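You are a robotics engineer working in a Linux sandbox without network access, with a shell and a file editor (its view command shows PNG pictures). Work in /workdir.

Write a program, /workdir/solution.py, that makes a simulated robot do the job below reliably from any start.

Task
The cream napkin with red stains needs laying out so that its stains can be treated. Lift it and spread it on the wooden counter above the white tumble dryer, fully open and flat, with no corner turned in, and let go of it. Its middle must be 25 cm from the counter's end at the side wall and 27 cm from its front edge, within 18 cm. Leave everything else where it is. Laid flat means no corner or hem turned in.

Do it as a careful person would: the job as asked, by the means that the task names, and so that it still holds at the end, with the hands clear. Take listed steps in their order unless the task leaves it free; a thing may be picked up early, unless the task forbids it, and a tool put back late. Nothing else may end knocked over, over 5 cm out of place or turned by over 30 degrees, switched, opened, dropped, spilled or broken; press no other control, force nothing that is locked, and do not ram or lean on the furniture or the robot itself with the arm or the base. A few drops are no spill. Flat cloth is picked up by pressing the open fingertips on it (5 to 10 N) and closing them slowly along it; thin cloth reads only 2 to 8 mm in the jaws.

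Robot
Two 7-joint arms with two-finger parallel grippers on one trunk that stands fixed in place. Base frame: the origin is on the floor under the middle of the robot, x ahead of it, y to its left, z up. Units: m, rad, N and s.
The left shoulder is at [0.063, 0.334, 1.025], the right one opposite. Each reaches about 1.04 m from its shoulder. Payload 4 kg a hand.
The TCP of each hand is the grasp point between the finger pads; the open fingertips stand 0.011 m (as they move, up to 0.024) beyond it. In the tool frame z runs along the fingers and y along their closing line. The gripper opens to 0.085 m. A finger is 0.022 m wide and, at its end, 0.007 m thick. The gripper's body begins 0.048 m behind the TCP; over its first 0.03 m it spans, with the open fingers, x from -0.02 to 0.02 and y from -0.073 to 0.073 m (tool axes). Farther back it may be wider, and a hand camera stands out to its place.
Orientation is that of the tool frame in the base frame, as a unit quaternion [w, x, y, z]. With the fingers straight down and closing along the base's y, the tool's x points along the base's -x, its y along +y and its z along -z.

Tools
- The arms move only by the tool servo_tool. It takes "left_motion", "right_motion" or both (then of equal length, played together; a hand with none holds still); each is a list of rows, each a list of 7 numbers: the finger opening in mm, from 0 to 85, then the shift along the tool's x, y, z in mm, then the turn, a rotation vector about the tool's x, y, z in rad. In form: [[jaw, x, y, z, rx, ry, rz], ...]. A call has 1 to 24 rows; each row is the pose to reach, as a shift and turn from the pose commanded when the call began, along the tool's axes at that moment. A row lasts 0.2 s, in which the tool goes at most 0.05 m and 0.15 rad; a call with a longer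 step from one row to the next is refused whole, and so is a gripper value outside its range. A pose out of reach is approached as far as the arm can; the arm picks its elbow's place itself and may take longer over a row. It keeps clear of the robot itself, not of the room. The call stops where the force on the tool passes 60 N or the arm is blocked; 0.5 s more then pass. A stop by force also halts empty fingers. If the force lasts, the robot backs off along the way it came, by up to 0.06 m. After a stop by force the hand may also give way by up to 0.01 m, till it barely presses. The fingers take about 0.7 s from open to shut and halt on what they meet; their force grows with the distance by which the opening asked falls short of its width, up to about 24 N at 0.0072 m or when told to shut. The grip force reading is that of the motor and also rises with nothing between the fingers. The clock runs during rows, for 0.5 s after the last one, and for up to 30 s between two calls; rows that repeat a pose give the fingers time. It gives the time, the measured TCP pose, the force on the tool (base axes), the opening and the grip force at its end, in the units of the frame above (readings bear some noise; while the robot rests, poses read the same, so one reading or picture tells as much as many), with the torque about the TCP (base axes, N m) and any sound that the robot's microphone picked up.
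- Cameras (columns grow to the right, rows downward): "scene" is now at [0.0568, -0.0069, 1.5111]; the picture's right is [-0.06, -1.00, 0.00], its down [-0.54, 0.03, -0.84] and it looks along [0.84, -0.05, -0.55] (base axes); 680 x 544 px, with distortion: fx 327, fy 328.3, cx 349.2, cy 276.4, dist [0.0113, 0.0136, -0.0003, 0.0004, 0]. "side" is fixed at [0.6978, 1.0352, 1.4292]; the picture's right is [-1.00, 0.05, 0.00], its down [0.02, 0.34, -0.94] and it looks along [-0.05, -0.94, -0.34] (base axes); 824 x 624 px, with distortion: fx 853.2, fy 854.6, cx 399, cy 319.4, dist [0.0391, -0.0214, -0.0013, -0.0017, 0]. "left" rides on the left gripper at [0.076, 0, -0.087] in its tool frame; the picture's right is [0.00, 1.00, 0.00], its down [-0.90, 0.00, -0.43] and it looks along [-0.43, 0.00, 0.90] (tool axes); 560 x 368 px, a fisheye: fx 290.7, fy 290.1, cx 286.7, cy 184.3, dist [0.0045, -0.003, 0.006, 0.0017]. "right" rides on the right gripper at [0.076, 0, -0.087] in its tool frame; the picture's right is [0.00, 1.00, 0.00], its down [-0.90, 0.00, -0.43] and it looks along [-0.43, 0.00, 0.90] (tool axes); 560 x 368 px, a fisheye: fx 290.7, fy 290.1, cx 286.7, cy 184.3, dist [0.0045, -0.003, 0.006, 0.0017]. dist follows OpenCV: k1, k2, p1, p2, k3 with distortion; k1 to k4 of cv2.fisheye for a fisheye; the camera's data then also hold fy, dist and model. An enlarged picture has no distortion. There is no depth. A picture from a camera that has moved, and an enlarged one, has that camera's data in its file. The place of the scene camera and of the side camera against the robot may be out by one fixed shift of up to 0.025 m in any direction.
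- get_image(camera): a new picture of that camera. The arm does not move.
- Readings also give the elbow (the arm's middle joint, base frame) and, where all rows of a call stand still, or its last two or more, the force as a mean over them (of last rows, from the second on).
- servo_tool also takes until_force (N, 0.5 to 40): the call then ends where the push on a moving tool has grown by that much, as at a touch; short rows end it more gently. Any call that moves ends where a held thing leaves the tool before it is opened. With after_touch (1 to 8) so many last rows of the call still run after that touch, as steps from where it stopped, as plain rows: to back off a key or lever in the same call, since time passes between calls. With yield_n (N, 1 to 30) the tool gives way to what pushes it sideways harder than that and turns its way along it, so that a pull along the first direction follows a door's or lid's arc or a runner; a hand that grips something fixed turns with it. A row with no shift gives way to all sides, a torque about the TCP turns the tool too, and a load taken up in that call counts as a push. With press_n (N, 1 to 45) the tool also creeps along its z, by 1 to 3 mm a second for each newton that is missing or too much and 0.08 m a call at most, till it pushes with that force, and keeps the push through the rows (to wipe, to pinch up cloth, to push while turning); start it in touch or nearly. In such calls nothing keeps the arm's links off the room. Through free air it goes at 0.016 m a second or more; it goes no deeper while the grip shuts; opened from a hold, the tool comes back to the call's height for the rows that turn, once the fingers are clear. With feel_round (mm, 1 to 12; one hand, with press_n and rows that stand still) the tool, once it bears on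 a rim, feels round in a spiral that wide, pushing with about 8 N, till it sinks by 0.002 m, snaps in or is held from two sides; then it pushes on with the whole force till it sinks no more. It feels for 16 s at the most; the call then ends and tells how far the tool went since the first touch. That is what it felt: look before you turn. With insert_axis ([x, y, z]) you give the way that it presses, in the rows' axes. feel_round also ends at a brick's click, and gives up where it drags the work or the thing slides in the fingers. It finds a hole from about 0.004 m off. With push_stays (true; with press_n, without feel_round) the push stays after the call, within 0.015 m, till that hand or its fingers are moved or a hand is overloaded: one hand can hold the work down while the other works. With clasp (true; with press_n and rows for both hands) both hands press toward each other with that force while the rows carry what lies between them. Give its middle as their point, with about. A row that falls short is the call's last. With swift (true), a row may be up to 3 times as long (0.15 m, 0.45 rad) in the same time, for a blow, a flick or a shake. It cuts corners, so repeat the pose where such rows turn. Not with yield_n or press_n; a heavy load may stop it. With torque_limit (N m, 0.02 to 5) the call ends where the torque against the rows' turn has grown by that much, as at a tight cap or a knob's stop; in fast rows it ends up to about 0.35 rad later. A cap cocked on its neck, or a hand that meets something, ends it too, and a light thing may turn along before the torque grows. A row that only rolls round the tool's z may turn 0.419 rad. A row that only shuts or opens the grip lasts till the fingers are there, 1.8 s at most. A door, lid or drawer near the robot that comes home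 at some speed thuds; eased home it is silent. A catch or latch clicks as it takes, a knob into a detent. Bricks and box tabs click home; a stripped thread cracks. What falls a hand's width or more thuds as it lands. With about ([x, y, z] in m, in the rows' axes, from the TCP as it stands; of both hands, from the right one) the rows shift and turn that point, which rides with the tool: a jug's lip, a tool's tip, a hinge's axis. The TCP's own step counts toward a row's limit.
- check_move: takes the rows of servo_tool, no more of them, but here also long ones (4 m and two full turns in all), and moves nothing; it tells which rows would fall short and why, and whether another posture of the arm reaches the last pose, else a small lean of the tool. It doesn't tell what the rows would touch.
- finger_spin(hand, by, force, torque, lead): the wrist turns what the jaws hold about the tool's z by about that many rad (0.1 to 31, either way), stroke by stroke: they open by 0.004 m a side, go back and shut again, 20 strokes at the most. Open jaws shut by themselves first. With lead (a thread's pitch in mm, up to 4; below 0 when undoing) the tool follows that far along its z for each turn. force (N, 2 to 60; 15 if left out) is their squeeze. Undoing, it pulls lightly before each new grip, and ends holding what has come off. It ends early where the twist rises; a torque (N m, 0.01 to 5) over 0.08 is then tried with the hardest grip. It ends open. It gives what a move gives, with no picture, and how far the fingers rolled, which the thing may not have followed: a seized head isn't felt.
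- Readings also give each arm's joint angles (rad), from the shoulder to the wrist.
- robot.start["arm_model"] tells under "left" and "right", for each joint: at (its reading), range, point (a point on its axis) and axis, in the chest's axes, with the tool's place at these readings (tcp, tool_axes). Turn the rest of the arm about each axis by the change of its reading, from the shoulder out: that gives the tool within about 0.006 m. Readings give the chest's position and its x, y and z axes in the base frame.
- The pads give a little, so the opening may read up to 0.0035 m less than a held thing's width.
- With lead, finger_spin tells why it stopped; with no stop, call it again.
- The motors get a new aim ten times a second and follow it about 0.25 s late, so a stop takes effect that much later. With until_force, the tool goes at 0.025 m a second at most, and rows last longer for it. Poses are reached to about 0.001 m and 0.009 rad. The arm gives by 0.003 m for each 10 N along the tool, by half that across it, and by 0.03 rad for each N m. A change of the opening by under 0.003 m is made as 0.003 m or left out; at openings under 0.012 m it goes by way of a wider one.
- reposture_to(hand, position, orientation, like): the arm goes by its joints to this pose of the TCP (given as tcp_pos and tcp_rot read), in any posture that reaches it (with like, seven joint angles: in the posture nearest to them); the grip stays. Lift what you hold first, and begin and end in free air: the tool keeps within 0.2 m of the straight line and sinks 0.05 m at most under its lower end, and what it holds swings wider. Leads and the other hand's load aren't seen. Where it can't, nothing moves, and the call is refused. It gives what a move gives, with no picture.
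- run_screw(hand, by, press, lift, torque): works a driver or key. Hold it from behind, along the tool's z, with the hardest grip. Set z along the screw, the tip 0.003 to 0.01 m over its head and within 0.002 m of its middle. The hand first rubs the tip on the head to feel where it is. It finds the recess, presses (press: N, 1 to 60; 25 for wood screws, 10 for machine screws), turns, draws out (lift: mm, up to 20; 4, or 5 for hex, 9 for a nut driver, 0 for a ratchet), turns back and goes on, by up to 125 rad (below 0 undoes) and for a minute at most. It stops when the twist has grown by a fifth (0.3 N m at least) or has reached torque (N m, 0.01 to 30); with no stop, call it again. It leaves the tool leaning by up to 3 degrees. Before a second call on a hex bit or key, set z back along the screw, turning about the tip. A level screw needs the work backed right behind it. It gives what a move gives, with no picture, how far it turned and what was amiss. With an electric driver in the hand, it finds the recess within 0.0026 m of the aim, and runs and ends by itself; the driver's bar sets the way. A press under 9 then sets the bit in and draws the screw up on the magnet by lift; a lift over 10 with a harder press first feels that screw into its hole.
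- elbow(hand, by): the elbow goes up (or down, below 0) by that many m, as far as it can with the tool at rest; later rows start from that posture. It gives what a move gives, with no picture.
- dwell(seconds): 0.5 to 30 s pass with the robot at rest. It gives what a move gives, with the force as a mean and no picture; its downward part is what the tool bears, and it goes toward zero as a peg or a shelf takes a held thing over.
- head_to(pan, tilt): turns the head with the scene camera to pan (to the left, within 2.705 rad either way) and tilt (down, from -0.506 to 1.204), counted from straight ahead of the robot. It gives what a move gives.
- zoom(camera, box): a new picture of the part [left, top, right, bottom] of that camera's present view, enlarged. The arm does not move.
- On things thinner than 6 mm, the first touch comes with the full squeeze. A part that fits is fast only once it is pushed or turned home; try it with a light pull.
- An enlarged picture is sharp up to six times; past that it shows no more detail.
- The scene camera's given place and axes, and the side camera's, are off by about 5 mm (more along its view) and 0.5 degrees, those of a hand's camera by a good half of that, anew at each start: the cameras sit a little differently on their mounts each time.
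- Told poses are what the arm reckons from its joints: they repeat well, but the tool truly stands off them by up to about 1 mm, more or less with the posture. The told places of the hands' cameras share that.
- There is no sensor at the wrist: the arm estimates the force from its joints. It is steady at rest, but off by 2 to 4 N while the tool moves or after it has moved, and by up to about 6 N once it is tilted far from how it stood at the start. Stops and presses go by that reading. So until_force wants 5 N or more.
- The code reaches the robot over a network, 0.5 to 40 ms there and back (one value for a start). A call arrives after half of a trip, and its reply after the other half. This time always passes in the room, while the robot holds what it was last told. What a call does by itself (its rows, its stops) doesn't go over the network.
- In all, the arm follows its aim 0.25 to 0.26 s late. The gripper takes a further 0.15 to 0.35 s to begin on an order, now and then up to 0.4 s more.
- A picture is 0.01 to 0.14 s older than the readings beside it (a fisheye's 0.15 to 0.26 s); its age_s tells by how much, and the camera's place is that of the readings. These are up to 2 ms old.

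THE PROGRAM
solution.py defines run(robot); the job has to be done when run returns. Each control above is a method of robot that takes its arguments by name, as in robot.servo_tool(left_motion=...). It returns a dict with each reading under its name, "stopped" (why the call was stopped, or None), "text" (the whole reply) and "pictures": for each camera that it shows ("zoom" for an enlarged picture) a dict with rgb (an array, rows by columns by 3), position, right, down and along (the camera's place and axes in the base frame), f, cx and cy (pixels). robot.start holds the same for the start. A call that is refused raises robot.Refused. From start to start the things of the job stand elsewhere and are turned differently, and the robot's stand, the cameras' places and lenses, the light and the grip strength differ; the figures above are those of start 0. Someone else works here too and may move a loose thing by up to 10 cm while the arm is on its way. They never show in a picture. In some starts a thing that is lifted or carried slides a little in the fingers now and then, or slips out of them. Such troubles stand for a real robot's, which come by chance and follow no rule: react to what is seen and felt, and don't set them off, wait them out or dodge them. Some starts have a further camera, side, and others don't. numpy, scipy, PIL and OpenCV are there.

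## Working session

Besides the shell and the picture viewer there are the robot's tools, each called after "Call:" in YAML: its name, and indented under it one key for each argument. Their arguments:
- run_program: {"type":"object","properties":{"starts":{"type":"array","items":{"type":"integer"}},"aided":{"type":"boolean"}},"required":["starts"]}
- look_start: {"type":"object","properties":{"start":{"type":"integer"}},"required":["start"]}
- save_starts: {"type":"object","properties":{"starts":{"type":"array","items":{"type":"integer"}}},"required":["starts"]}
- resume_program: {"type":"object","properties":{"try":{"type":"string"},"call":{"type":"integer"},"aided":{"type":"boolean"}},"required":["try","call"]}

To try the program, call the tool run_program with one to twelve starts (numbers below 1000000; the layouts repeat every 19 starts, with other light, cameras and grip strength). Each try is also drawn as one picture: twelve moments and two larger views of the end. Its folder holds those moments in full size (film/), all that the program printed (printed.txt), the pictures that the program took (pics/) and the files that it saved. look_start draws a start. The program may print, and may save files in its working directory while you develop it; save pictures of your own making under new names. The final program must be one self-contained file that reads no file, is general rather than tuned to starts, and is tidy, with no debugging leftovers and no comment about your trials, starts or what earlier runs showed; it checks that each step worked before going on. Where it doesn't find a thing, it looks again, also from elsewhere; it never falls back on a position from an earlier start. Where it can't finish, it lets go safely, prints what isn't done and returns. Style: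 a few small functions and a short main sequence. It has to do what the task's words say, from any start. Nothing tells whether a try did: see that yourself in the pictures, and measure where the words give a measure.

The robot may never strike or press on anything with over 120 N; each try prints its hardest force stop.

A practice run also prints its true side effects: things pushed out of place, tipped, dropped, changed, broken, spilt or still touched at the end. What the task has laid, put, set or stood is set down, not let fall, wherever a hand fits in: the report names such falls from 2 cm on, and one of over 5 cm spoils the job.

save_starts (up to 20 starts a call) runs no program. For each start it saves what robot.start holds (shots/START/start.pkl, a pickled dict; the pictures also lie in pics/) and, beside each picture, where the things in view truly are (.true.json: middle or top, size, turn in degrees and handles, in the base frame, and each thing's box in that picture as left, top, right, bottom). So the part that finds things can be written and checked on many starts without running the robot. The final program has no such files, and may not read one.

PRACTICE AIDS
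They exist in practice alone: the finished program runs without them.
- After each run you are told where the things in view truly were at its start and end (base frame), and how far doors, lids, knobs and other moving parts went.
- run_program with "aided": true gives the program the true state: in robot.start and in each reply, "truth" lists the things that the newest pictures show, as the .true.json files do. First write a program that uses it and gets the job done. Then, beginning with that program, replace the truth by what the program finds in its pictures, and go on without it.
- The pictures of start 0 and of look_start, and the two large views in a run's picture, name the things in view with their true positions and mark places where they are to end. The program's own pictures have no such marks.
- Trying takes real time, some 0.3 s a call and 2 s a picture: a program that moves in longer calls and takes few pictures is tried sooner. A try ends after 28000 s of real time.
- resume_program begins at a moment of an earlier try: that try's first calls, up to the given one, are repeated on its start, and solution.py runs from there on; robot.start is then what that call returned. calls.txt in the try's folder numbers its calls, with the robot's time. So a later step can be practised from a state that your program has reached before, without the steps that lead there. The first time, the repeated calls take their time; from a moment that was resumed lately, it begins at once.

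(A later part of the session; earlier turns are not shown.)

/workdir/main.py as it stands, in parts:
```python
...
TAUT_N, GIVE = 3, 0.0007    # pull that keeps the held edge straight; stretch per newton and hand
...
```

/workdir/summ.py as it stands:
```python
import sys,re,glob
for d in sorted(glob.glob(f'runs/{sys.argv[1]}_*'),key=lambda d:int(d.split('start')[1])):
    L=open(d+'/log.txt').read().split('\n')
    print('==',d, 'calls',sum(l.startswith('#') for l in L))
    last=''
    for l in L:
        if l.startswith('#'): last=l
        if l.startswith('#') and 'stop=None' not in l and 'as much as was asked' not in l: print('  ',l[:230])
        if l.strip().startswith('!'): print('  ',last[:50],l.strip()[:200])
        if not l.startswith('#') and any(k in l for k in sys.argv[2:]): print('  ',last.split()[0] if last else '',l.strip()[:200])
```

Call:
run_program:
  starts: [2,112,113,114,115,116,117,118]
  aided: false

```text
start 2: the program ran to its end; ended at 87 s after 35 calls; force stops 0; side effects: none; picture: runs/020_start2/film.png
truly, at the start (base frame, m): stained napkin middle [0.749, 0.239, 0.91], its own corners [[0.885, 0.414, 0.911], [0.585, 0.376, 0.911], [0.617, 0.074, 0.911], [0.918, 0.112, 0.911]], 100% lying open; folding space top [0.797, -0.33, 0.91], turned -90.0 degrees; utility light switch middle [0.195, -0.565, 1.15], turned to 20.0 degrees (shut 0.0, open 20.0)
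truly, at the end (base frame, m): stained napkin middle [0.729, -0.271, 0.911], its own corners [[0.887, -0.115, 0.911], [0.585, -0.122, 0.911], [0.578, -0.416, 0.911], [0.88, -0.418, 0.911]], 100% lying open; folding space top [0.797, -0.33, 0.91], turned -90.0 degrees; utility light switch middle [0.195, -0.565, 1.15], turned to 20.0 degrees (shut 0.0, open 20.0)
truly, parts that move: utility light switch turns from 0 (shut) to 20 (open) degrees: 20 at the start, 20 to 20 on the way, 20 at the end; iron heat dial turns from 0 (shut) to 270 (open) degrees: 0 at the start, 0 to 0 on the way, 0 at the end; tumble dryer water tank slides from 0 (shut) to 200 (open) mm: 0 at the start, 0 to 0 on the way, 0 at the end; tumble dryer program dial turns from 0 (shut) to 315 (open) degrees: -0 at the start, -0 to -0 on the way, -0 at the end; laundry cupboard right door turns from 0 (shut) to 100 (open) degrees: 0 at the start, 0 to 0 on the way, 0 at the end; tumble dryer power button slides from 0 (shut) to 2 (open) mm: -0 at the start, -0 to -0 on the way, -0 at the end; tumble dryer start button slides from 0 (shut) to 2 (open) mm: -0 at the start, -0 to -0 on the way, -0 at the end
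The napkin lies flat, its middle 8 cm from the place asked.

start 112: the program ran to its end; ended at 89 s after 35 calls; force stops 0; side effects: none; picture: runs/020_start112/film.png
truly, at the start (base frame, m): stained napkin middle [0.72, 0.198, 0.91], its own corners [[0.865, 0.367, 0.911], [0.564, 0.344, 0.911], [0.58, 0.04, 0.911], [0.882, 0.063, 0.911]], 100% lying open; folding space top [0.739, -0.372, 0.91], turned -93.0 degrees; utility light switch middle [0.126, -0.576, 1.15], turned to 20.0 degrees (shut 0.0, open 20.0); tumble dryer water tank middle [0.583, -0.085, 0.768], slid to 0.0 (shut 0.0, open 0.2)
truly, at the end (base frame, m): stained napkin middle [0.681, -0.297, 0.911], its own corners [[0.842, -0.143, 0.911], [0.541, -0.142, 0.911], [0.527, -0.44, 0.916], [0.829, -0.447, 0.911]], 100% lying open; folding space top [0.739, -0.372, 0.91], turned -93.0 degrees; utility light switch middle [0.126, -0.576, 1.15], turned to 20.0 degrees (shut 0.0, open 20.0)
truly, parts that move: utility light switch turns from 0 (shut) to 20 (open) degrees: 20 at the start, 20 to 20 on the way, 20 at the end; tumble dryer water tank slides from 0 (shut) to 200 (open) mm: 0 at the start, 0 to 0 on the way, 0 at the end; iron heat dial turns from 0 (shut) to 270 (open) degrees: 0 at the start, 0 to 0 on the way, 0 at the end; tumble dryer program dial turns from 0 (shut) to 315 (open) degrees: -0 at the start, -0 to -0 on the way, -0 at the end; laundry cupboard right door turns from 0 (shut) to 100 (open) degrees: 0 at the start, 0 to 0 on the way, 0 at the end; tumble dryer start button slides from 0 (shut) to 2 (open) mm: -0 at the start, -0 to -0 on the way, -0 at the end
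The napkin lies flat, its middle 8 cm from the place asked.

start 113: the program ran to its end; ended at 86 s after 35 calls; force stops 0; side effects: none; picture: runs/020_start113/film.png
truly, at the start (base frame, m): stained napkin middle [0.695, 0.318, 0.91], its own corners [[0.819, 0.502, 0.911], [0.522, 0.443, 0.911], [0.576, 0.143, 0.911], [0.872, 0.203, 0.911]], 100% lying open; folding space top [0.783, -0.247, 0.91], turned -86.0 degrees
truly, at the end (base frame, m): stained napkin middle [0.714, -0.202, 0.911], its own corners [[0.858, -0.033, 0.911], [0.56, -0.062, 0.911], [0.576, -0.359, 0.913], [0.877, -0.336, 0.911]], 100% lying open; folding space top [0.783, -0.247, 0.91], turned -86.0 degrees
truly, parts that move: iron heat dial turns from 0 (shut) to 270 (open) degrees: 0 at the start, 0 to 0 on the way, 0 at the end; tumble dryer water tank slides from 0 (shut) to 200 (open) mm: 0 at the start, 0 to 0 on the way, 0 at the end; tumble dryer program dial turns from 0 (shut) to 315 (open) degrees: -0 at the start, -0 to -0 on the way, -0 at the end; laundry cupboard right door turns from 0 (shut) to 100 (open) degrees: 0 at the start, 0 to 0 on the way, 0 at the end; tumble dryer start button slides from 0 (shut) to 2 (open) mm: -0 at the start, -0 to -0 on the way, -0 at the end
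The napkin lies flat, its middle 8 cm from the place asked.

start 114: the program ran to its end; ended at 81 s after 35 calls; force stops 0; side effects: none; picture: runs/020_start114/film.png
truly, at the start (base frame, m): stained napkin middle [0.722, 0.229, 0.91], its own corners [[0.858, 0.404, 0.911], [0.558, 0.365, 0.911], [0.59, 0.063, 0.911], [0.891, 0.102, 0.911]], 100% lying open; folding space top [0.771, -0.341, 0.91], turned -90.0 degrees; tumble dryer program dial middle [0.517, -0.245, 0.776], turned to -0.0 degrees (shut 0.0, open 315.0); utility light switch middle [0.17, -0.576, 1.15], turned to 20.0 degrees (shut 0.0, open 20.0)
truly, at the end (base frame, m): stained napkin middle [0.706, -0.287, 0.911], its own corners [[0.863, -0.129, 0.911], [0.561, -0.134, 0.911], [0.556, -0.43, 0.911], [0.857, -0.433, 0.911]], 100% lying open; folding space top [0.771, -0.341, 0.91], turned -90.0 degrees; utility light switch middle [0.17, -0.576, 1.15], turned to 20.0 degrees (shut 0.0, open 20.0)
truly, parts that move: tumble dryer program dial turns from 0 (shut) to 315 (open) degrees: -0 at the start, -0 to -0 on the way, -0 at the end; utility light switch turns from 0 (shut) to 20 (open) degrees: 20 at the start, 20 to 20 on the way, 20 at the end; iron heat dial turns from 0 (shut) to 270 (open) degrees: 0 at the start, 0 to 0 on the way, 0 at the end; tumble dryer water tank slides from 0 (shut) to 200 (open) mm: 0 at the start, 0 to 0 on the way, 0 at the end; laundry cupboard right door turns from 0 (shut) to 100 (open) degrees: 0 at the start, 0 to 0 on the way, 0 at the end
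The napkin lies flat, its middle 7 cm from the place asked.

start 115: the program ran to its end; ended at 82 s after 35 calls; force stops 0; side effects: none; picture: runs/020_start115/film.png
truly, at the start (base frame, m): stained napkin middle [0.727, 0.254, 0.91], its own corners [[0.869, 0.425, 0.911], [0.568, 0.396, 0.911], [0.59, 0.093, 0.911], [0.892, 0.121, 0.911]], 100% lying open; folding space top [0.756, -0.317, 0.91], turned -92.0 degrees; tumble dryer program dial middle [0.506, -0.212, 0.776], turned to -0.0 degrees (shut 0.0, open 315.0)
truly, at the end (base frame, m): stained napkin middle [0.699, -0.26, 0.911], its own corners [[0.858, -0.105, 0.911], [0.556, -0.106, 0.911], [0.546, -0.402, 0.914], [0.847, -0.409, 0.912]], 100% lying open; folding space top [0.756, -0.317, 0.91], turned -92.0 degrees
truly, parts that move: tumble dryer program dial turns from 0 (shut) to 315 (open) degrees: -0 at the start, -0 to -0 on the way, -0 at the end; iron heat dial turns from 0 (shut) to 270 (open) degrees: 0 at the start, 0 to 0 on the way, 0 at the end; tumble dryer water tank slides from 0 (shut) to 200 (open) mm: 0 at the start, 0 to 0 on the way, 0 at the end; laundry cupboard right door turns from 0 (shut) to 100 (open) degrees: 0 at the start, 0 to 0 on the way, 0 at the end; iron socket switch turns from 0 (shut) to 20 (open) degrees: 20 at the start, 20 to 20 on the way, 20 at the end; tumble dryer power button slides from 0 (shut) to 2 (open) mm: -0 at the start, -0 to -0 on the way, -0 at the end; tumble dryer start button slides from 0 (shut) to 2 (open) mm: -0 at the start, -0 to -0 on the way, -0 at the end
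The napkin lies flat, its middle 7 cm from the place asked.

start 116: the program ran to its end; ended at 83 s after 35 calls; force stops 0; side effects: none; picture: runs/020_start116/film.png
truly, at the start (base frame, m): stained napkin middle [0.749, 0.239, 0.91], its own corners [[0.885, 0.414, 0.911], [0.585, 0.376, 0.911], [0.617, 0.074, 0.911], [0.918, 0.112, 0.911]], 100% lying open; folding space top [0.797, -0.33, 0.91], turned -90.0 degrees; utility light switch middle [0.195, -0.565, 1.15], turned to 20.0 degrees (shut 0.0, open 20.0)
truly, at the end (base frame, m): stained napkin middle [0.733, -0.268, 0.911], its own corners [[0.887, -0.108, 0.911], [0.586, -0.119, 0.911], [0.585, -0.415, 0.918], [0.886, -0.412, 0.912]], 100% lying open; folding space top [0.797, -0.33, 0.91], turned -90.0 degrees; utility light switch middle [0.195, -0.565, 1.15], turned to 20.0 degrees (shut 0.0, open 20.0)
truly, parts that move: utility light switch turns from 0 (shut) to 20 (open) degrees: 20 at the start, 20 to 20 on the way, 20 at the end; iron heat dial turns from 0 (shut) to 270 (open) degrees: 0 at the start, 0 to 0 on the way, 0 at the end; tumble dryer water tank slides from 0 (shut) to 200 (open) mm: 0 at the start, 0 to 0 on the way, 0 at the end; tumble dryer program dial turns from 0 (shut) to 315 (open) degrees: -0 at the start, -0 to -0 on the way, -0 at the end; laundry cupboard right door turns from 0 (shut) to 100 (open) degrees: 0 at the start, 0 to 0 on the way, 0 at the end; tumble dryer power button slides from 0 (shut) to 2 (open) mm: -0 at the start, -0 to -0 on the way, -0 at the end; tumble dryer start button slides from 0 (shut) to 2 (open) mm: -0 at the start, -0 to -0 on the way, -0 at the end
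The napkin lies flat, its middle 8 cm from the place asked.

start 117: the program ran to its end; ended at 81 s after 36 calls; force stops 0; side effects: none; picture: runs/020_start117/film.png
truly, at the start (base frame, m): stained napkin middle [0.682, 0.324, 0.91], its own corners [[0.797, 0.514, 0.911], [0.503, 0.44, 0.911], [0.572, 0.144, 0.911], [0.865, 0.218, 0.911]], 100% lying open; folding space top [0.798, -0.235, 0.91], turned -83.0 degrees; tumble dryer program dial middle [0.534, -0.17, 0.776], turned to -0.0 degrees (shut 0.0, open 315.0); tumble dryer power button middle [0.56, -0.323, 0.76], slid to -0.0 (shut 0.0, open 0.002); tumble dryer start button middle [0.572, -0.428, 0.76], slid to -0.0 (shut 0.0, open 0.002)
truly, at the end (base frame, m): stained napkin middle [0.73, -0.197, 0.911], its own corners [[0.868, -0.024, 0.911], [0.57, -0.061, 0.915], [0.596, -0.356, 0.913], [0.896, -0.326, 0.911]], 100% lying open; folding space top [0.798, -0.235, 0.91], turned -83.0 degrees
truly, parts that move: tumble dryer program dial turns from 0 (shut) to 315 (open) degrees: -0 at the start, -0 to -0 on the way, -0 at the end; tumble dryer power button slides from 0 (shut) to 2 (open) mm: -0 at the start, -0 to -0 on the way, -0 at the end; tumble dryer start button slides from 0 (shut) to 2 (open) mm: -0 at the start, -0 to -0 on the way, -0 at the end; utility light switch turns from 0 (shut) to 20 (open) degrees: 20 at the start, 20 to 20 on the way, 20 at the end; iron heat dial turns from 0 (shut) to 270 (open) degrees: 0 at the start, 0 to 0 on the way, 0 at the end; tumble dryer water tank slides from 0 (shut) to 200 (open) mm: 0 at the start, 0 to 0 on the way, 0 at the end; laundry cupboard right door turns from 0 (shut) to 100 (open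) degrees: 0 at the start, 0 to 0 on the way, 0 at the end
The napkin lies flat, its middle 8 cm from the place asked.

start 118: the program ran to its end; ended at 116 s after 52 calls; force stops 0; side effects: none; picture: runs/020_start118/film.png
truly, at the start (base frame, m): stained napkin middle [0.709, 0.317, 0.91], its own corners [[0.834, 0.501, 0.911], [0.537, 0.444, 0.911], [0.589, 0.144, 0.911], [0.886, 0.202, 0.911]], 100% lying open; folding space top [0.794, -0.248, 0.91], turned -87.0 degrees; utility light switch middle [0.209, -0.52, 1.15], turned to 20.0 degrees (shut 0.0, open 20.0)
truly, at the end (base frame, m): stained napkin middle [0.718, -0.181, 0.911], its own corners [[0.868, -0.017, 0.911], [0.567, -0.038, 0.918], [0.573, -0.333, 0.911], [0.875, -0.321, 0.911]], 100% lying open; folding space top [0.794, -0.248, 0.91], turned -87.0 degrees; utility light switch middle [0.209, -0.52, 1.15], turned to 20.0 degrees (shut 0.0, open 20.0)
truly, parts that move: utility light switch turns from 0 (shut) to 20 (open) degrees: 20 at the start, 20 to 20 on the way, 20 at the end; iron heat dial turns from 0 (shut) to 270 (open) degrees: 0 at the start, 0 to 0 on the way, 0 at the end; tumble dryer water tank slides from 0 (shut) to 200 (open) mm: 0 at the start, 0 to 0 on the way, 0 at the end; tumble dryer program dial turns from 0 (shut) to 315 (open) degrees: -0 at the start, -0 to -0 on the way, -0 at the end; laundry cupboard right door turns from 0 (shut) to 100 (open) degrees: 0 at the start, 0 to 0 on the way, 0 at the end; tumble dryer power button slides from 0 (shut) to 2 (open) mm: -0 at the start, -0 to -0 on the way, -0 at the end; tumble dryer start button slides from 0 (shut) to 2 (open) mm: -0 at the start, -0 to -0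 on the way, -0 at the end
The napkin lies flat, its middle 8 cm from the place asked.
```

```bash
cd /workdir && cp main.py main_v5.py && python summ.py 020 'touch: F' 'touch: np.F' 'pinch: F' 'lay: F' | cut -c1-130; python - <<'EOF'
import glob,re,numpy as np
for d in sorted(glob.glob('/workdir/runs/020_*')):
    L=open(d+'/log.txt').read().split('\n'); T=[];W=[]
    for i,l in enumerate(L):
        if 'carry_and_lay servo' in l:
            T.append((float(L[i+2].split()[6])-float(L[i+1].split()[6]))/2); W+=[float(L[i+k].split()[9]) for k in(1,2)]
    s='\n'.join(L)
    print(d[-8:],np.round(T,1),'wmin',min(W),re.findall(r'sq ([0-9.]+)',s),'z',re.findall(r'origin=array\(\[.*?,.*?, *([0-9.]+)',s))
EOF
grep -ho 'origin=array(\[[^]]*' runs/01[4-9]*/log.txt runs/020*/log.txt | awk -F, '{print $3}' | sort | uniq -c | tr '\n' ' '
```

```text
== runs/020_start2 calls 35
== runs/020_start112 calls 35
== runs/020_start113 calls 35
== runs/020_start114 calls 35
== runs/020_start115 calls 35
== runs/020_start116 calls 35
== runs/020_start117 calls 36
   #19 [39.4] slide<pinch servo_tool {'press_n': 7} stop=stopped in row 11 (left hand): the held thing left the tool; the commande
== runs/020_start118 calls 52
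   #15 > touch: np.False_
start112 [ 2.8  4.4  6.1  5.2 -0.2] wmin 0.0016 ['0.967', '0.957'] z ['0.92']
start113 [3.1 4.1 4.8 5.  1.1] wmin 0.002 ['0.978', '0.966'] z ['0.914']
start114 [3.2 5.  6.1 6.4 1.9] wmin 0.0017 ['0.954', '0.967'] z ['0.914']
start115 [1.7 3.4 4.8 6.2 0.3] wmin 0.0016 ['0.974', '0.967'] z ['0.909']
start116 [0.4 4.  3.6 4.  3.2] wmin 0.0017 ['0.970', '0.953'] z ['0.911']
start117 [2.7 2.  4.6 5.6 0.5] wmin 0.0017 ['0.977', '0.955'] z ['0.903']
start118 [2.2 3.2 4.6 4.2 0.8] wmin 0.002 ['0.976', '0.972', '0.963'] z ['0.926']
0_start2 [ 1.7  4.   4.6  4.8 -0.9] wmin 0.002 ['0.969', '0.964'] z ['0.911']
      1   0.903       2   0.906       1   0.908       5   0.909      12   0.911       1   0.912       9   0.914       9   0.917       5   0.92        1   0.926       1   0.934 
```

```bash
cd /workdir && sed -n '1,32p' main.py; sed -n '/^def squareness/,/^def free_depth/p' main.py; sed -n '/^def release/,$p' main.py
```

```text
"""Lift the stained napkin by two corners and spread it on the counter above the dryer."""
from collections import namedtuple

import cv2
import numpy as np
from scipy.spatial.transform import Rotation

FROM_FRONT, FROM_WALL, TOLERANCE = 0.27, 0.25, 0.18
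AIM = FROM_FRONT - 0.065, FROM_WALL + 0.045     # within the tolerance, and within the left arm's reach
ROUNDS = 10

HANDS = ("left", "right")
SIDE = {"left": 1, "right": -1}
UP = np.array([0.0, 0.0, 1.0])
SHOULDER = {hand: np.array([0.063, 0.334 * SIDE[hand], 1.025]) for hand in HANDS}
WRIST_TO_TCP, TCP_TO_TIPS, WRIST_REACH, PINCH_REACH = 0.31, 0.026, 0.71, 0.93
INSET = 0.044       # from a corner's tip to the spot that is pinched, along the bisector
PINCH_MM = 40       # opening of the fingers where they meet the cloth
TAUT_N, GIVE = 3, 0.0007    # pull that keeps the held edge straight; stretch per newton and hand

CELL = 0.002
GRID = np.stack(np.meshgrid(np.arange(0.25, 1.3, CELL), np.arange(-0.9, 1.0, CELL), indexing="ij"), -1)

Counter = namedtuple("Counter", "origin back left tint")
Corner = namedtuple("Corner", "tip inward angle")
Napkin = namedtuple("Napkin", "middle size corners mask square")
Grip = namedtuple("Grip", "spots yaw way whole")        # way: 1 by the near edge, -1 by the far edge


class Unfinished(Exception):
    pass

def squareness(corners, middle, size):
    """Near 1 if the outline has four equal sides and all four corners fully out."""
    if len(corners) != 4:
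        return 0.0
    tips = np.array([corner.tip for corner in corners])
    sides = np.linalg.norm(tips - np.roll(tips, 1, 0), axis=1)
    spokes = np.linalg.norm(tips - middle, axis=1) * np.sqrt(2)
    return min(sides.min() / sides.max(), spokes.min() / size)


def find_napkin(pictures, counter, handled=False):
    """The cloth with the stains, or None. Once handled it may hide them, so the work area counts as well."""
    height, (depth, along) = counter.origin[2], to_counter(counter, GRID)
    views, work_area = [], handled & (depth < 0.33) & (along < lane_ahead(counter) + 0.18)
    for hand, picture in pictures.items():
        wood, cloth, stain = surfaces(picture, counter.tint[hand], height)
        cloth &= (depth > 0.004) & (depth < 0.56) & (along > 0.004)
        mask = best_patch(cloth, cloth & (stain | work_area), 5)
        size = np.sqrt(mask.sum()) * CELL
        if size > 0.07:
            middle, corners = np.r_[GRID[mask].mean(0), height], corners_of(mask, height)
            clear = wood[(cv2.dilate(np.uint8(mask), np.ones((7, 7))) > 0) & ~mask].mean()
            merit = clear - 0.3 * np.linalg.norm((middle - picture["position"])[:2])
            views.append((merit, clear, Napkin(middle, size, corners, mask, squareness(corners, middle, size))))
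    if not views:
        return None
    _, clearest, best = max(views, key=lambda view: view[0])
    return best._replace(square=np.mean([napkin.square for _, clear, napkin in views if clear > clearest - 0.02]))


def free_depth(pictures, counter, napkin, lane):
def release(arms, counter, stroke=0.0):
    """Sets held corners down, opens the fingers on them and strokes them outward to take the folds out."""
    hands = arms.holding()
    if hands:
        arms.slide({hand: (counter.origin[2] + 0.003 - arms.tips(hand)[2]) * UP for hand in hands}, 12)
        arms.slide(dict.fromkeys(hands, 0 * UP), 4, press_n=4)
        arms.slide({hand: 0.004 * SIDE[hand] * counter.left for hand in hands}, 8, PINCH_MM - 4, press_n=4)
        arms.slide({hand: 0.35 * abs(stroke) * SIDE[hand] * counter.left - stroke * counter.back for hand in hands},
                   10, press_n=4)
    low = [hand for hand in HANDS if arms.tips(hand)[2] < counter.origin[2] + 0.1]
    away = {hand: -(arms.turn(hand).apply(0.055 * UP) + 0.015 * counter.back) * (hand in low) for hand in HANDS}
    arms.slide(away, 4)
    arms.slide(away, 3, 85)


def lay_out(arms, counter, napkin, grip, side):
    """True once both hands have laid it: in its place by a whole hem, else in front of the robot to open it."""
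    spot = AIM if grip.whole else (0.235 - 0.035 * grip.way, lane_ahead(counter))
    free = look_for(arms, "room for the napkin", free_depth, counter, napkin, spot[1])
    if touch(arms, counter, napkin, grip) and pinch(arms, grip.spots):
        if len(grip.spots) == 2 and carry_and_lay(arms, counter, spot, grip.way, side, free):
            release(arms, counter, 0.028 * grip.way)
            return True
        if len(arms.holding()) == 1:
            trail(arms, counter, arms.holding()[0], side)
    release(arms, counter)
    return False


def spread(arms):
    counter = look_for(arms, "the counter", find_counter)
    napkin = look_for(arms, "the napkin", find_napkin, counter)
    side, laid = napkin.size, []
    for _ in range(ROUNDS):
        grip = choose_grip(napkin, counter, side, laid)
        laid = laid + [grip] if lay_out(arms, counter, napkin, grip, side) else []
        napkin = look_for(arms, "the napkin", find_napkin, counter, True, y=arms.between()[1])
        side = max(side, napkin.size)
        miss = np.linalg.norm(napkin.middle - to_base(counter, FROM_FRONT, FROM_WALL))
        if napkin.square > 0.935 and napkin.size > 0.9 * side and miss < TOLERANCE - 0.03:
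            return miss
    raise Unfinished(f"the napkin does not lie flat in its place; its middle is {100 * miss:.0f} cm from it")


def run(robot):
    try:
        print(f"The napkin lies flat, its middle {100 * spread(Arms(robot)):.0f} cm from the place asked.")
    except Unfinished as reason:
        print(f"Not done: {reason}.")
```

```bash
cd /workdir && python - <<'EOF'
s=open('main.py').read()
s=s.replace("TAUT_N, GIVE = 3, 0.0007    # pull that keeps the held edge straight; stretch per newton and hand\n","TAUT_N = 3          # pull that keeps the held edge straight\nGIVE = 0.0007       # way by which each hand eases that pull by a newton\n")
open('main.py','w').write(s)
EOF
cp main.py solution.py && python -c "import solution" && grep -n '#' solution.py && grep -nE 'open\(|pickle|truth|print\(' solution.py
```

```text
9:AIM = FROM_FRONT - 0.065, FROM_WALL + 0.045     # within the tolerance, and within the left arm's reach
17:INSET = 0.044       # from a corner's tip to the spot that is pinched, along the bisector
18:PINCH_MM = 40       # opening of the fingers where they meet the cloth
19:TAUT_N = 3          # pull that keeps the held edge straight
20:GIVE = 0.0007       # way by which each hand eases that pull by a newton
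28:Grip = namedtuple("Grip", "spots yaw way whole")        # way: 1 by the near edge, -1 by the far edge
58:# ---------------------------------------------------------------- moving
157:# ---------------------------------------------------------------- seeing
307:# ---------------------------------------------------------------- handling the cloth
465:        print(f"The napkin lies flat, its middle {100 * spread(Arms(robot)):.0f} cm from the place asked.")
467:        print(f"Not done: {reason}.")
```

Call:
run_program:
  starts: [2001,3002,4003,5004,6005,7006,8007,9008,10009,11010,12011,13012]
  aided: false

```text
start 2001: the program ran to its end; ended at 85 s after 35 calls; force stops 0; side effects: none; picture: runs/021_start2001/film.png
truly, at the start (base frame, m): stained napkin middle [0.727, 0.305, 0.91], its own corners [[0.865, 0.479, 0.911], [0.565, 0.443, 0.911], [0.594, 0.141, 0.911], [0.895, 0.176, 0.911]], 100% lying open; folding space top [0.77, -0.265, 0.91], turned -91.0 degrees; tumble dryer water tank middle [0.602, 0.016, 0.768], slid to 0.0 (shut 0.0, open 0.2); tumble dryer program dial middle [0.517, -0.166, 0.776], turned to -0.0 degrees (shut 0.0, open 315.0)
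truly, at the end (base frame, m): stained napkin middle [0.702, -0.203, 0.911], its own corners [[0.862, -0.05, 0.911], [0.56, -0.05, 0.911], [0.549, -0.344, 0.912], [0.849, -0.353, 0.911]], 100% lying open; folding space top [0.77, -0.265, 0.91], turned -91.0 degrees
truly, parts that move: tumble dryer water tank slides from 0 (shut) to 200 (open) mm: 0 at the start, 0 to 0 on the way, 0 at the end; tumble dryer program dial turns from 0 (shut) to 315 (open) degrees: -0 at the start, -0 to -0 on the way, -0 at the end; iron heat dial turns from 0 (shut) to 270 (open) degrees: 0 at the start, 0 to 0 on the way, 0 at the end; laundry cupboard right door turns from 0 (shut) to 100 (open) degrees: 0 at the start, 0 to 0 on the way, 0 at the end
The napkin lies flat, its middle 8 cm from the place asked.

start 3002: the program ran to its end; ended at 83 s after 36 calls; force stops 0; side effects: none; picture: runs/021_start3002/film.png
truly, at the start (base frame, m): stained napkin middle [0.722, 0.229, 0.91], its own corners [[0.858, 0.404, 0.911], [0.558, 0.365, 0.911], [0.59, 0.063, 0.911], [0.891, 0.102, 0.911]], 100% lying open; folding space top [0.771, -0.341, 0.91], turned -90.0 degrees; utility light switch middle [0.17, -0.576, 1.15], turned to 20.0 degrees (shut 0.0, open 20.0); tumble dryer water tank middle [0.6, -0.062, 0.768], slid to 0.0 (shut 0.0, open 0.2)
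truly, at the end (base frame, m): stained napkin middle [0.706, -0.29, 0.911], its own corners [[0.859, -0.131, 0.911], [0.561, -0.14, 0.921], [0.559, -0.436, 0.913], [0.86, -0.435, 0.911]], 100% lying open; folding space top [0.771, -0.341, 0.91], turned -90.0 degrees; utility light switch middle [0.17, -0.576, 1.15], turned to 20.0 degrees (shut 0.0, open 20.0)
truly, parts that move: utility light switch turns from 0 (shut) to 20 (open) degrees: 20 at the start, 20 to 20 on the way, 20 at the end; tumble dryer water tank slides from 0 (shut) to 200 (open) mm: 0 at the start, 0 to 0 on the way, 0 at the end; iron heat dial turns from 0 (shut) to 270 (open) degrees: 0 at the start, 0 to 0 on the way, 0 at the end; tumble dryer program dial turns from 0 (shut) to 315 (open) degrees: -0 at the start, -0 to -0 on the way, -0 at the end; laundry cupboard right door turns from 0 (shut) to 100 (open) degrees: 0 at the start, 0 to 0 on the way, 0 at the end; tumble dryer start button slides from 0 (shut) to 2 (open) mm: -0 at the start, -0 to -0 on the way, -0 at the end
The napkin lies flat, its middle 8 cm from the place asked.

start 4003: the program ran to its end; ended at 117 s after 52 calls; force stops 0; side effects: none; picture: runs/021_start4003/film.png
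truly, at the start (base frame, m): stained napkin middle [0.747, 0.212, 0.91], its own corners [[0.901, 0.372, 0.911], [0.598, 0.366, 0.911], [0.599, 0.062, 0.911], [0.901, 0.068, 0.911]], 100% lying open; folding space top [0.735, -0.359, 0.91], turned -96.0 degrees; utility light switch middle [0.112, -0.529, 1.15], turned to 20.0 degrees (shut 0.0, open 20.0)
truly, at the end (base frame, m): stained napkin middle [0.685, -0.278, 0.911], its own corners [[0.859, -0.141, 0.911], [0.559, -0.114, 0.911], [0.519, -0.407, 0.913], [0.818, -0.442, 0.912]], 100% lying open; folding space top [0.735, -0.359, 0.91], turned -96.0 degrees; utility light switch middle [0.112, -0.529, 1.15], turned to 20.0 degrees (shut 0.0, open 20.0)
truly, parts that move: utility light switch turns from 0 (shut) to 20 (open) degrees: 20 at the start, 20 to 20 on the way, 20 at the end; iron heat dial turns from 0 (shut) to 270 (open) degrees: 0 at the start, 0 to 0 on the way, 0 at the end; tumble dryer water tank slides from 0 (shut) to 200 (open) mm: 0 at the start, 0 to 0 on the way, 0 at the end; tumble dryer program dial turns from 0 (shut) to 315 (open) degrees: -0 at the start, -0 to -0 on the way, -0 at the end; laundry cupboard right door turns from 0 (shut) to 100 (open) degrees: 0 at the start, 0 to 0 on the way, 0 at the end; tumble dryer power button slides from 0 (shut) to 2 (open) mm: -0 at the start, -0 to -0 on the way, -0 at the end; tumble dryer start button slides from 0 (shut) to 2 (open) mm: -0 at the start, -0 to -0 on the way, -0 at the end
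The napkin lies flat, its middle 8 cm from the place asked.

start 5004: the program ran to its end; ended at 88 s after 36 calls; force stops 0; side effects: none; picture: runs/021_start5004/film.png
truly, at the start (base frame, m): stained napkin middle [0.72, 0.279, 0.91], its own corners [[0.852, 0.458, 0.911], [0.553, 0.412, 0.911], [0.593, 0.111, 0.911], [0.892, 0.157, 0.911]], 100% lying open; folding space top [0.782, -0.288, 0.91], turned -89.0 degrees; tumble dryer program dial middle [0.526, -0.198, 0.776], turned to -0.0 degrees (shut 0.0, open 315.0)
truly, at the end (base frame, m): stained napkin middle [0.721, -0.235, 0.911], its own corners [[0.874, -0.074, 0.911], [0.573, -0.085, 0.911], [0.575, -0.384, 0.914], [0.875, -0.378, 0.912]], 100% lying open; folding space top [0.782, -0.288, 0.91], turned -89.0 degrees
truly, parts that move: tumble dryer program dial turns from 0 (shut) to 315 (open) degrees: -0 at the start, -0 to -0 on the way, -0 at the end; iron heat dial turns from 0 (shut) to 270 (open) degrees: 0 at the start, 0 to 0 on the way, 0 at the end; tumble dryer water tank slides from 0 (shut) to 200 (open) mm: 0 at the start, 0 to 0 on the way, 0 at the end; laundry cupboard right door turns from 0 (shut) to 100 (open) degrees: 0 at the start, 0 to 0 on the way, 0 at the end
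The napkin lies flat, its middle 8 cm from the place asked.

start 6005: the program ran to its end; ended at 661 s after 305 calls; force stops 0; side effects: none; picture: runs/021_start6005/film.png
truly, at the start (base frame, m): stained napkin middle [0.727, 0.254, 0.91], its own corners [[0.869, 0.425, 0.911], [0.568, 0.397, 0.911], [0.59, 0.094, 0.911], [0.892, 0.122, 0.911]], 100% lying open; folding space top [0.756, -0.316, 0.91], turned -92.0 degrees; tumble dryer program dial middle [0.506, -0.212, 0.776], turned to -0.0 degrees (shut 0.0, open 315.0); tumble dryer power button middle [0.508, -0.367, 0.76], slid to -0.0 (shut 0.0, open 0.002)
truly, at the end (base frame, m): stained napkin middle [0.686, 0.01, 0.912], its own corners [[0.824, -0.158, 0.915], [0.838, 0.137, 0.928], [0.562, 0.17, 0.913], [0.565, -0.102, 0.911]], 94% lying open; folding space top [0.756, -0.316, 0.91], turned -92.0 degrees
truly, parts that move: tumble dryer program dial turns from 0 (shut) to 315 (open) degrees: -0 at the start, -0 to -0 on the way, -0 at the end; tumble dryer power button slides from 0 (shut) to 2 (open) mm: -0 at the start, -0 to -0 on the way, -0 at the end; iron heat dial turns from 0 (shut) to 270 (open) degrees: 0 at the start, 0 to 0 on the way, 0 at the end; tumble dryer water tank slides from 0 (shut) to 200 (open) mm: 0 at the start, 0 to 0 on the way, 0 at the end; laundry cupboard right door turns from 0 (shut) to 100 (open) degrees: 0 at the start, 0 to 0 on the way, 0 at the end; tumble dryer start button slides from 0 (shut) to 2 (open) mm: -0 at the start, -0 to -0 on the way, -0 at the end; iron socket switch turns from 0 (shut) to 20 (open) degrees: 20 at the start, 20 to 20 on the way, 20 at the end
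Not done: the napkin does not lie flat in its place; its middle is 33 cm from it.

start 7006: the program ran to its end; ended at 81 s after 35 calls; force stops 0; side effects: none; picture: runs/021_start7006/film.png
truly, at the start (base frame, m): stained napkin middle [0.728, 0.213, 0.91], its own corners [[0.873, 0.38, 0.911], [0.572, 0.358, 0.911], [0.587, 0.055, 0.911], [0.889, 0.077, 0.911]], 100% lying open; folding space top [0.745, -0.359, 0.91], turned -93.0 degrees; tumble dryer program dial middle [0.496, -0.249, 0.776], turned to -0.0 degrees (shut 0.0, open 315.0); tumble dryer power button middle [0.495, -0.404, 0.76], slid to -0.0 (shut 0.0, open 0.002)
truly, at the end (base frame, m): stained napkin middle [0.678, -0.301, 0.911], its own corners [[0.849, -0.16, 0.911], [0.548, -0.137, 0.911], [0.515, -0.432, 0.911], [0.814, -0.462, 0.911]], 100% lying open; folding space top [0.745, -0.359, 0.91], turned -93.0 degrees
truly, parts that move: tumble dryer program dial turns from 0 (shut) to 315 (open) degrees: -0 at the start, -0 to -0 on the way, -0 at the end; tumble dryer power button slides from 0 (shut) to 2 (open) mm: -0 at the start, -0 to -0 on the way, -0 at the end; iron heat dial turns from 0 (shut) to 270 (open) degrees: 0 at the start, 0 to 0 on the way, 0 at the end; tumble dryer water tank slides from 0 (shut) to 200 (open) mm: 0 at the start, 0 to 0 on the way, 0 at the end; laundry cupboard right door turns from 0 (shut) to 100 (open) degrees: 0 at the start, 0 to 0 on the way, 0 at the end; tumble dryer start button slides from 0 (shut) to 2 (open) mm: -0 at the start, -0 to -0 on the way, -0 at the end
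The napkin lies flat, its middle 7 cm from the place asked.

start 8007: the program ran to its end; ended at 84 s after 35 calls; force stops 0; side effects: none; picture: runs/021_start8007/film.png
truly, at the start (base frame, m): stained napkin middle [0.709, 0.308, 0.91], its own corners [[0.829, 0.495, 0.911], [0.533, 0.43, 0.911], [0.592, 0.132, 0.911], [0.888, 0.197, 0.911]], 100% lying open; folding space top [0.806, -0.255, 0.91], turned -85.0 degrees
truly, at the end (base frame, m): stained napkin middle [0.733, -0.195, 0.911], its own corners [[0.875, -0.025, 0.911], [0.575, -0.058, 0.911], [0.596, -0.353, 0.915], [0.897, -0.328, 0.911]], 100% lying open; folding space top [0.806, -0.255, 0.91], turned -85.0 degrees
truly, parts that move: iron heat dial turns from 0 (shut) to 270 (open) degrees: 0 at the start, 0 to 0 on the way, 0 at the end; tumble dryer water tank slides from 0 (shut) to 200 (open) mm: 0 at the start, 0 to 0 on the way, 0 at the end; tumble dryer program dial turns from 0 (shut) to 315 (open) degrees: -0 at the start, -0 to -0 on the way, -0 at the end; laundry cupboard right door turns from 0 (shut) to 100 (open) degrees: 0 at the start, 0 to 0 on the way, 0 at the end; iron socket switch turns from 0 (shut) to 20 (open) degrees: 20 at the start, 20 to 20 on the way, 20 at the end
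The napkin lies flat, its middle 8 cm from the place asked.

start 9008: the program ran to its end; ended at 79 s after 35 calls; force stops 0; side effects: none; picture: runs/021_start9008/film.png
truly, at the start (base frame, m): stained napkin middle [0.749, 0.239, 0.91], its own corners [[0.885, 0.414, 0.911], [0.585, 0.376, 0.911], [0.617, 0.074, 0.911], [0.918, 0.112, 0.911]], 100% lying open; folding space top [0.797, -0.33, 0.91], turned -90.0 degrees; utility light switch middle [0.195, -0.565, 1.15], turned to 20.0 degrees (shut 0.0, open 20.0)
truly, at the end (base frame, m): stained napkin middle [0.728, -0.287, 0.911], its own corners [[0.889, -0.136, 0.911], [0.591, -0.126, 0.911], [0.574, -0.423, 0.912], [0.874, -0.439, 0.911]], 100% lying open; folding space top [0.797, -0.33, 0.91], turned -90.0 degrees; utility light switch middle [0.195, -0.565, 1.15], turned to 20.0 degrees (shut 0.0, open 20.0)
truly, parts that move: utility light switch turns from 0 (shut) to 20 (open) degrees: 20 at the start, 20 to 20 on the way, 20 at the end; iron heat dial turns from 0 (shut) to 270 (open) degrees: 0 at the start, 0 to 0 on the way, 0 at the end; tumble dryer water tank slides from 0 (shut) to 200 (open) mm: 0 at the start, 0 to 0 on the way, 0 at the end; tumble dryer program dial turns from 0 (shut) to 315 (open) degrees: -0 at the start, -0 to -0 on the way, -0 at the end; laundry cupboard right door turns from 0 (shut) to 100 (open) degrees: 0 at the start, 0 to 0 on the way, 0 at the end; tumble dryer power button slides from 0 (shut) to 2 (open) mm: -0 at the start, -0 to -0 on the way, -0 at the end; tumble dryer start button slides from 0 (shut) to 2 (open) mm: -0 at the start, -0 to -0 on the way, -0 at the end
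The napkin lies flat, its middle 7 cm from the place asked.

start 10009: the program ran to its end; ended at 81 s after 35 calls; force stops 0; side effects: none; picture: runs/021_start10009/film.png
truly, at the start (base frame, m): stained napkin middle [0.735, 0.234, 0.91], its own corners [[0.872, 0.408, 0.911], [0.572, 0.372, 0.911], [0.602, 0.07, 0.911], [0.903, 0.106, 0.911]], 100% lying open; folding space top [0.778, -0.336, 0.91], turned -91.0 degrees; tumble dryer program dial middle [0.525, -0.238, 0.776], turned to -0.0 degrees (shut 0.0, open 315.0)
truly, at the end (base frame, m): stained napkin middle [0.714, -0.276, 0.911], its own corners [[0.871, -0.119, 0.911], [0.569, -0.125, 0.911], [0.564, -0.422, 0.913], [0.865, -0.423, 0.911]], 100% lying open; folding space top [0.778, -0.336, 0.91], turned -91.0 degrees
truly, parts that move: tumble dryer program dial turns from 0 (shut) to 315 (open) degrees: -0 at the start, -0 to -0 on the way, -0 at the end; iron heat dial turns from 0 (shut) to 270 (open) degrees: 0 at the start, 0 to 0 on the way, 0 at the end; tumble dryer water tank slides from 0 (shut) to 200 (open) mm: 0 at the start, 0 to 0 on the way, 0 at the end; laundry cupboard right door turns from 0 (shut) to 100 (open) degrees: 0 at the start, 0 to 0 on the way, 0 at the end; tumble dryer power button slides from 0 (shut) to 2 (open) mm: -0 at the start, -0 to -0 on the way, -0 at the end; tumble dryer start button slides from 0 (shut) to 2 (open) mm: -0 at the start, -0 to -0 on the way, -0 at the end
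The napkin lies flat, its middle 8 cm from the place asked.

start 11010: the program ran to its end; ended at 120 s after 52 calls; force stops 0; side effects: none; picture: runs/021_start11010/film.png
truly, at the start (base frame, m): stained napkin middle [0.716, 0.315, 0.91], its own corners [[0.847, 0.494, 0.911], [0.548, 0.446, 0.911], [0.59, 0.145, 0.911], [0.889, 0.193, 0.911]], 100% lying open; folding space top [0.783, -0.253, 0.91], turned -88.0 degrees
truly, at the end (base frame, m): stained napkin middle [0.715, -0.207, 0.911], its own corners [[0.872, -0.051, 0.911], [0.573, -0.052, 0.917], [0.564, -0.348, 0.911], [0.866, -0.355, 0.911]], 100% lying open; folding space top [0.783, -0.253, 0.91], turned -88.0 degrees
truly, parts that move: iron heat dial turns from 0 (shut) to 270 (open) degrees: 0 at the start, 0 to 0 on the way, 0 at the end; tumble dryer water tank slides from 0 (shut) to 200 (open) mm: 0 at the start, 0 to 0 on the way, 0 at the end; tumble dryer program dial turns from 0 (shut) to 315 (open) degrees: -0 at the start, -0 to -0 on the way, -0 at the end; laundry cupboard right door turns from 0 (shut) to 100 (open) degrees: 0 at the start, 0 to 0 on the way, 0 at the end
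The napkin lies flat, its middle 7 cm from the place asked.

start 12011: the program ran to its end; ended at 85 s after 35 calls; force stops 0; side effects: none; picture: runs/021_start12011/film.png
truly, at the start (base frame, m): stained napkin middle [0.682, 0.324, 0.91], its own corners [[0.797, 0.514, 0.911], [0.503, 0.44, 0.911], [0.572, 0.144, 0.911], [0.865, 0.218, 0.911]], 100% lying open; folding space top [0.798, -0.235, 0.91], turned -83.0 degrees; tumble dryer water tank middle [0.595, 0.021, 0.768], slid to 0.0 (shut 0.0, open 0.2); tumble dryer program dial middle [0.534, -0.17, 0.776], turned to -0.0 degrees (shut 0.0, open 315.0)
truly, at the end (base frame, m): stained napkin middle [0.724, -0.196, 0.911], its own corners [[0.863, -0.024, 0.911], [0.565, -0.06, 0.914], [0.589, -0.352, 0.914], [0.889, -0.326, 0.912]], 100% lying open; folding space top [0.798, -0.235, 0.91], turned -83.0 degrees
truly, parts that move: tumble dryer water tank slides from 0 (shut) to 200 (open) mm: 0 at the start, 0 to 0 on the way, 0 at the end; tumble dryer program dial turns from 0 (shut) to 315 (open) degrees: -0 at the start, -0 to -0 on the way, -0 at the end; iron heat dial turns from 0 (shut) to 270 (open) degrees: 0 at the start, 0 to 0 on the way, 0 at the end; laundry cupboard right door turns from 0 (shut) to 100 (open) degrees: 0 at the start, 0 to 0 on the way, 0 at the end; iron socket switch turns from 0 (shut) to 20 (open) degrees: 20 at the start, 20 to 20 on the way, 20 at the end
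The napkin lies flat, its middle 8 cm from the place asked.

start 13012: the program ran to its end; ended at 88 s after 36 calls; force stops 0; side effects: none; picture: runs/021_start13012/film.png
truly, at the start (base frame, m): stained napkin middle [0.747, 0.24, 0.91], its own corners [[0.891, 0.409, 0.911], [0.59, 0.385, 0.911], [0.609, 0.081, 0.911], [0.91, 0.106, 0.911]], 100% lying open; folding space top [0.77, -0.33, 0.91], turned -93.0 degrees; tumble dryer water tank middle [0.612, -0.044, 0.768], slid to 0.0 (shut 0.0, open 0.2)
truly, at the end (base frame, m): stained napkin middle [0.688, -0.285, 0.911], its own corners [[0.857, -0.142, 0.911], [0.557, -0.12, 0.916], [0.527, -0.415, 0.911], [0.827, -0.444, 0.912]], 100% lying open; folding space top [0.77, -0.33, 0.91], turned -93.0 degrees
truly, parts that move: tumble dryer water tank slides from 0 (shut) to 200 (open) mm: 0 at the start, 0 to 0 on the way, 0 at the end; iron heat dial turns from 0 (shut) to 270 (open) degrees: 0 at the start, 0 to 0 on the way, 0 at the end; tumble dryer program dial turns from 0 (shut) to 315 (open) degrees: -0 at the start, -0 to -0 on the way, -0 at the end; laundry cupboard right door turns from 0 (shut) to 100 (open) degrees: 0 at the start, 0 to 0 on the way, 0 at the end
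The napkin lies flat, its middle 8 cm from the place asked.
```

```bash
cd /workdir && ls runs/021_start6005 && sed -n '9,40p' runs/021_start6005/calls.txt | cut -c1-170; ls runs/021_start6005/pics | grep png | head -16 | tr '\n' ' '
```

```text
calls.txt
film
film.png
pics
printed.txt
solution.py
9 24.8 s reposture_to
10 28.4 s reposture_to
11 28.4 s get_image
12 28.4 s get_image
13 30.2 s servo_tool
14 32.4 s servo_tool
15 34.5 s servo_tool
16 34.6 s get_image
17 34.6 s get_image
18 36.0 s servo_tool
19 44.7 s servo_tool
20 46.0 s servo_tool
21 50.2 s servo_tool
22 56.3 s servo_tool
23 57.4 s servo_tool
24 60.3 s servo_tool
25 65.3 s servo_tool
26 68.2 s servo_tool
27 69.5 s servo_tool
28 72.5 s servo_tool
29 75.0 s servo_tool
30 76.5 s servo_tool
31 79.0 s servo_tool
32 83.0 s reposture_to
33 86.2 s reposture_to
34 86.3 s get_image
35 86.3 s get_image
36 89.2 s reposture_to
37 90.9 s reposture_to
38 91.0 s get_image
39 91.0 s get_image
40 96.3 s reposture_to
000_left.png 000_right.png 000_scene.png 000_side.png 005_left.png 006_right.png 007_left.png 008_right.png 009_left.png 010_right.png 014_left.png 015_right.png 020_left.png 021_right.png 046_left.png 047_right.png 
```

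```bash
cd /workdir && python - <<'EOF'
import cv2,numpy as np,glob
fs=sorted(glob.glob('runs/021_start6005/pics/*_left.png')); print([f[-12:-9] for f in fs][:14])
d='runs/021_start6005/pics/'
ims=[cv2.imread(d+n+'.png') for n in ('020_left','021_right','046_left','047_right')]
cv2.imwrite('view/a.png',np.vstack([np.hstack(ims[:2]),np.hstack(ims[2:])]))
EOF
```

```text
['000', '005', '007', '009', '014', '020', '046', '050', '056', '062', '084', '088', '095', '101']
```

View /workdir/view/a.png

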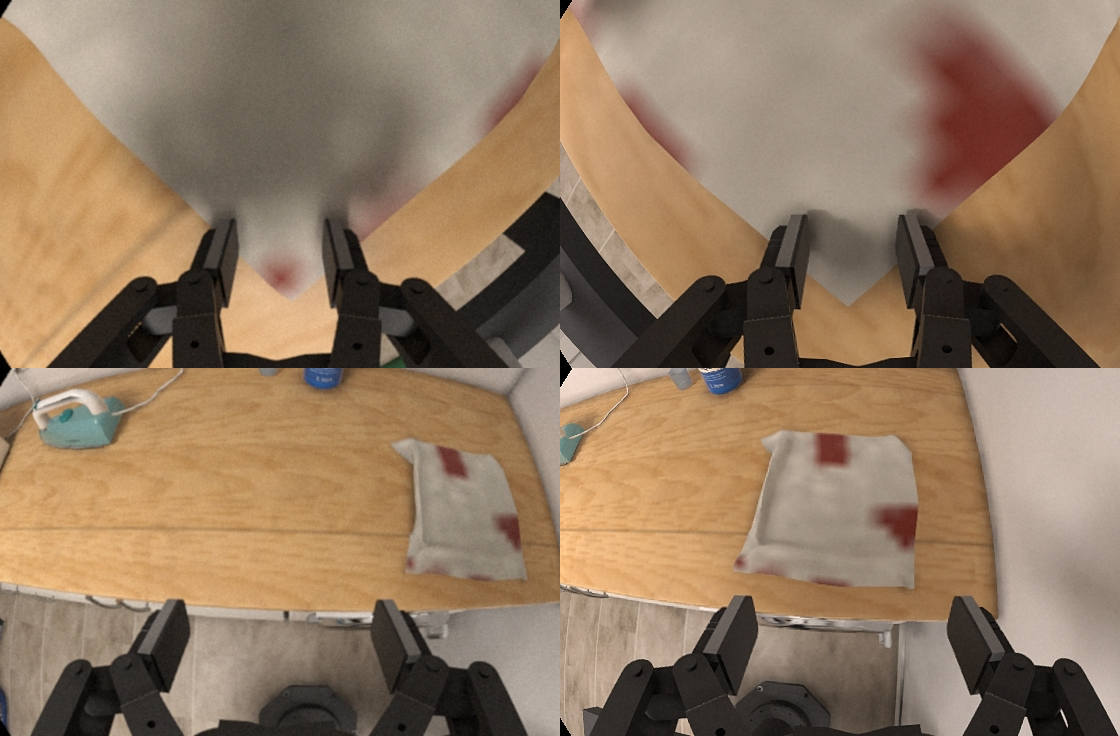

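```bash
cd /workdir && cp main.py main_v6.py && cat > probe.py <<'EOF'
def run(robot):
    s=robot.start
    for h in ('left','right'): print(h,s[h+'_tcp_pos'],s[h+'_force'],s[h+'_grip_width'])
    for c in ('side','scene','left','right'):
        r=robot.get_image(camera=c)
    for rr in (s,r):
        t=rr.get('truth') or []
        for x in (t['things'] if isinstance(t,dict) else t):
            if 'napkin' in x['name']: print(x['centre'],x['top_z'],x.get('own_corners'))
EOF
cp probe.py solution.py
```

```text
(no output)
```

Call:
resume_program:
  try: "021_start6005"
  call: 24
  aided: true

```text
start 6005: the program ran to its end; ended at 60 s after 4 calls; force stops 0; side effects: stained napkin is still touched; picture: runs/022_start6005/film.png
truly, at the start (base frame, m): stained napkin middle [0.727, 0.254, 0.91], its own corners [[0.869, 0.425, 0.911], [0.568, 0.397, 0.911], [0.59, 0.094, 0.911], [0.892, 0.122, 0.911]], 100% lying open; folding space top [0.756, -0.316, 0.91], turned -92.0 degrees; tumble dryer program dial middle [0.506, -0.212, 0.776], turned to -0.0 degrees (shut 0.0, open 315.0); tumble dryer power button middle [0.508, -0.367, 0.76], slid to -0.0 (shut 0.0, open 0.002)
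truly, at the end (base frame, m): stained napkin middle [0.919, -0.253, 1.071], its own corners [[0.886, -0.127, 0.94], [0.884, -0.149, 1.144], [0.875, -0.403, 1.14], [0.897, -0.359, 0.911]], 12% lying open; folding space top [0.756, -0.316, 0.91], turned -92.0 degrees; laundry liquid cap middle [1.029, 0.009, 1.139], turned -92.0 degrees; laundry liquid bottle middle [1.029, 0.009, 1.028], turned -92.0 degrees; dosing cup middle [1.054, 0.138, 0.94], turned 178.0 degrees
truly, parts that move: tumble dryer program dial turns from 0 (shut) to 315 (open) degrees: -0 at the start, -0 to -0 on the way, -0 at the end; tumble dryer power button slides from 0 (shut) to 2 (open) mm: -0 at the start, -0 to -0 on the way, -0 at the end; iron heat dial turns from 0 (shut) to 270 (open) degrees: 0 at the start, 0 to 0 on the way, 0 at the end; tumble dryer water tank slides from 0 (shut) to 200 (open) mm: 0 at the start, 0 to 0 on the way, 0 at the end; laundry cupboard right door turns from 0 (shut) to 100 (open) degrees: 0 at the start, 0 to 0 on the way, 0 at the end
left [0.8932, -0.1378, 1.1748] [1.6, -2.2, 0.0] 0.0019
right [0.8842, -0.4019, 1.1856] [-1.0, 3.2, 2.8] 0.0016
[0.921, -0.253, 1.071] 1.189 [[0.898, -0.123, 0.94], [0.883, -0.149, 1.145], [0.874, -0.403, 1.14], [0.897, -0.359, 0.91]]
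[0.92, -0.253, 1.071] 1.188 [[0.888, -0.127, 0.94], [0.884, -0.149, 1.144], [0.875, -0.403, 1.14], [0.897, -0.359, 0.911]]
```

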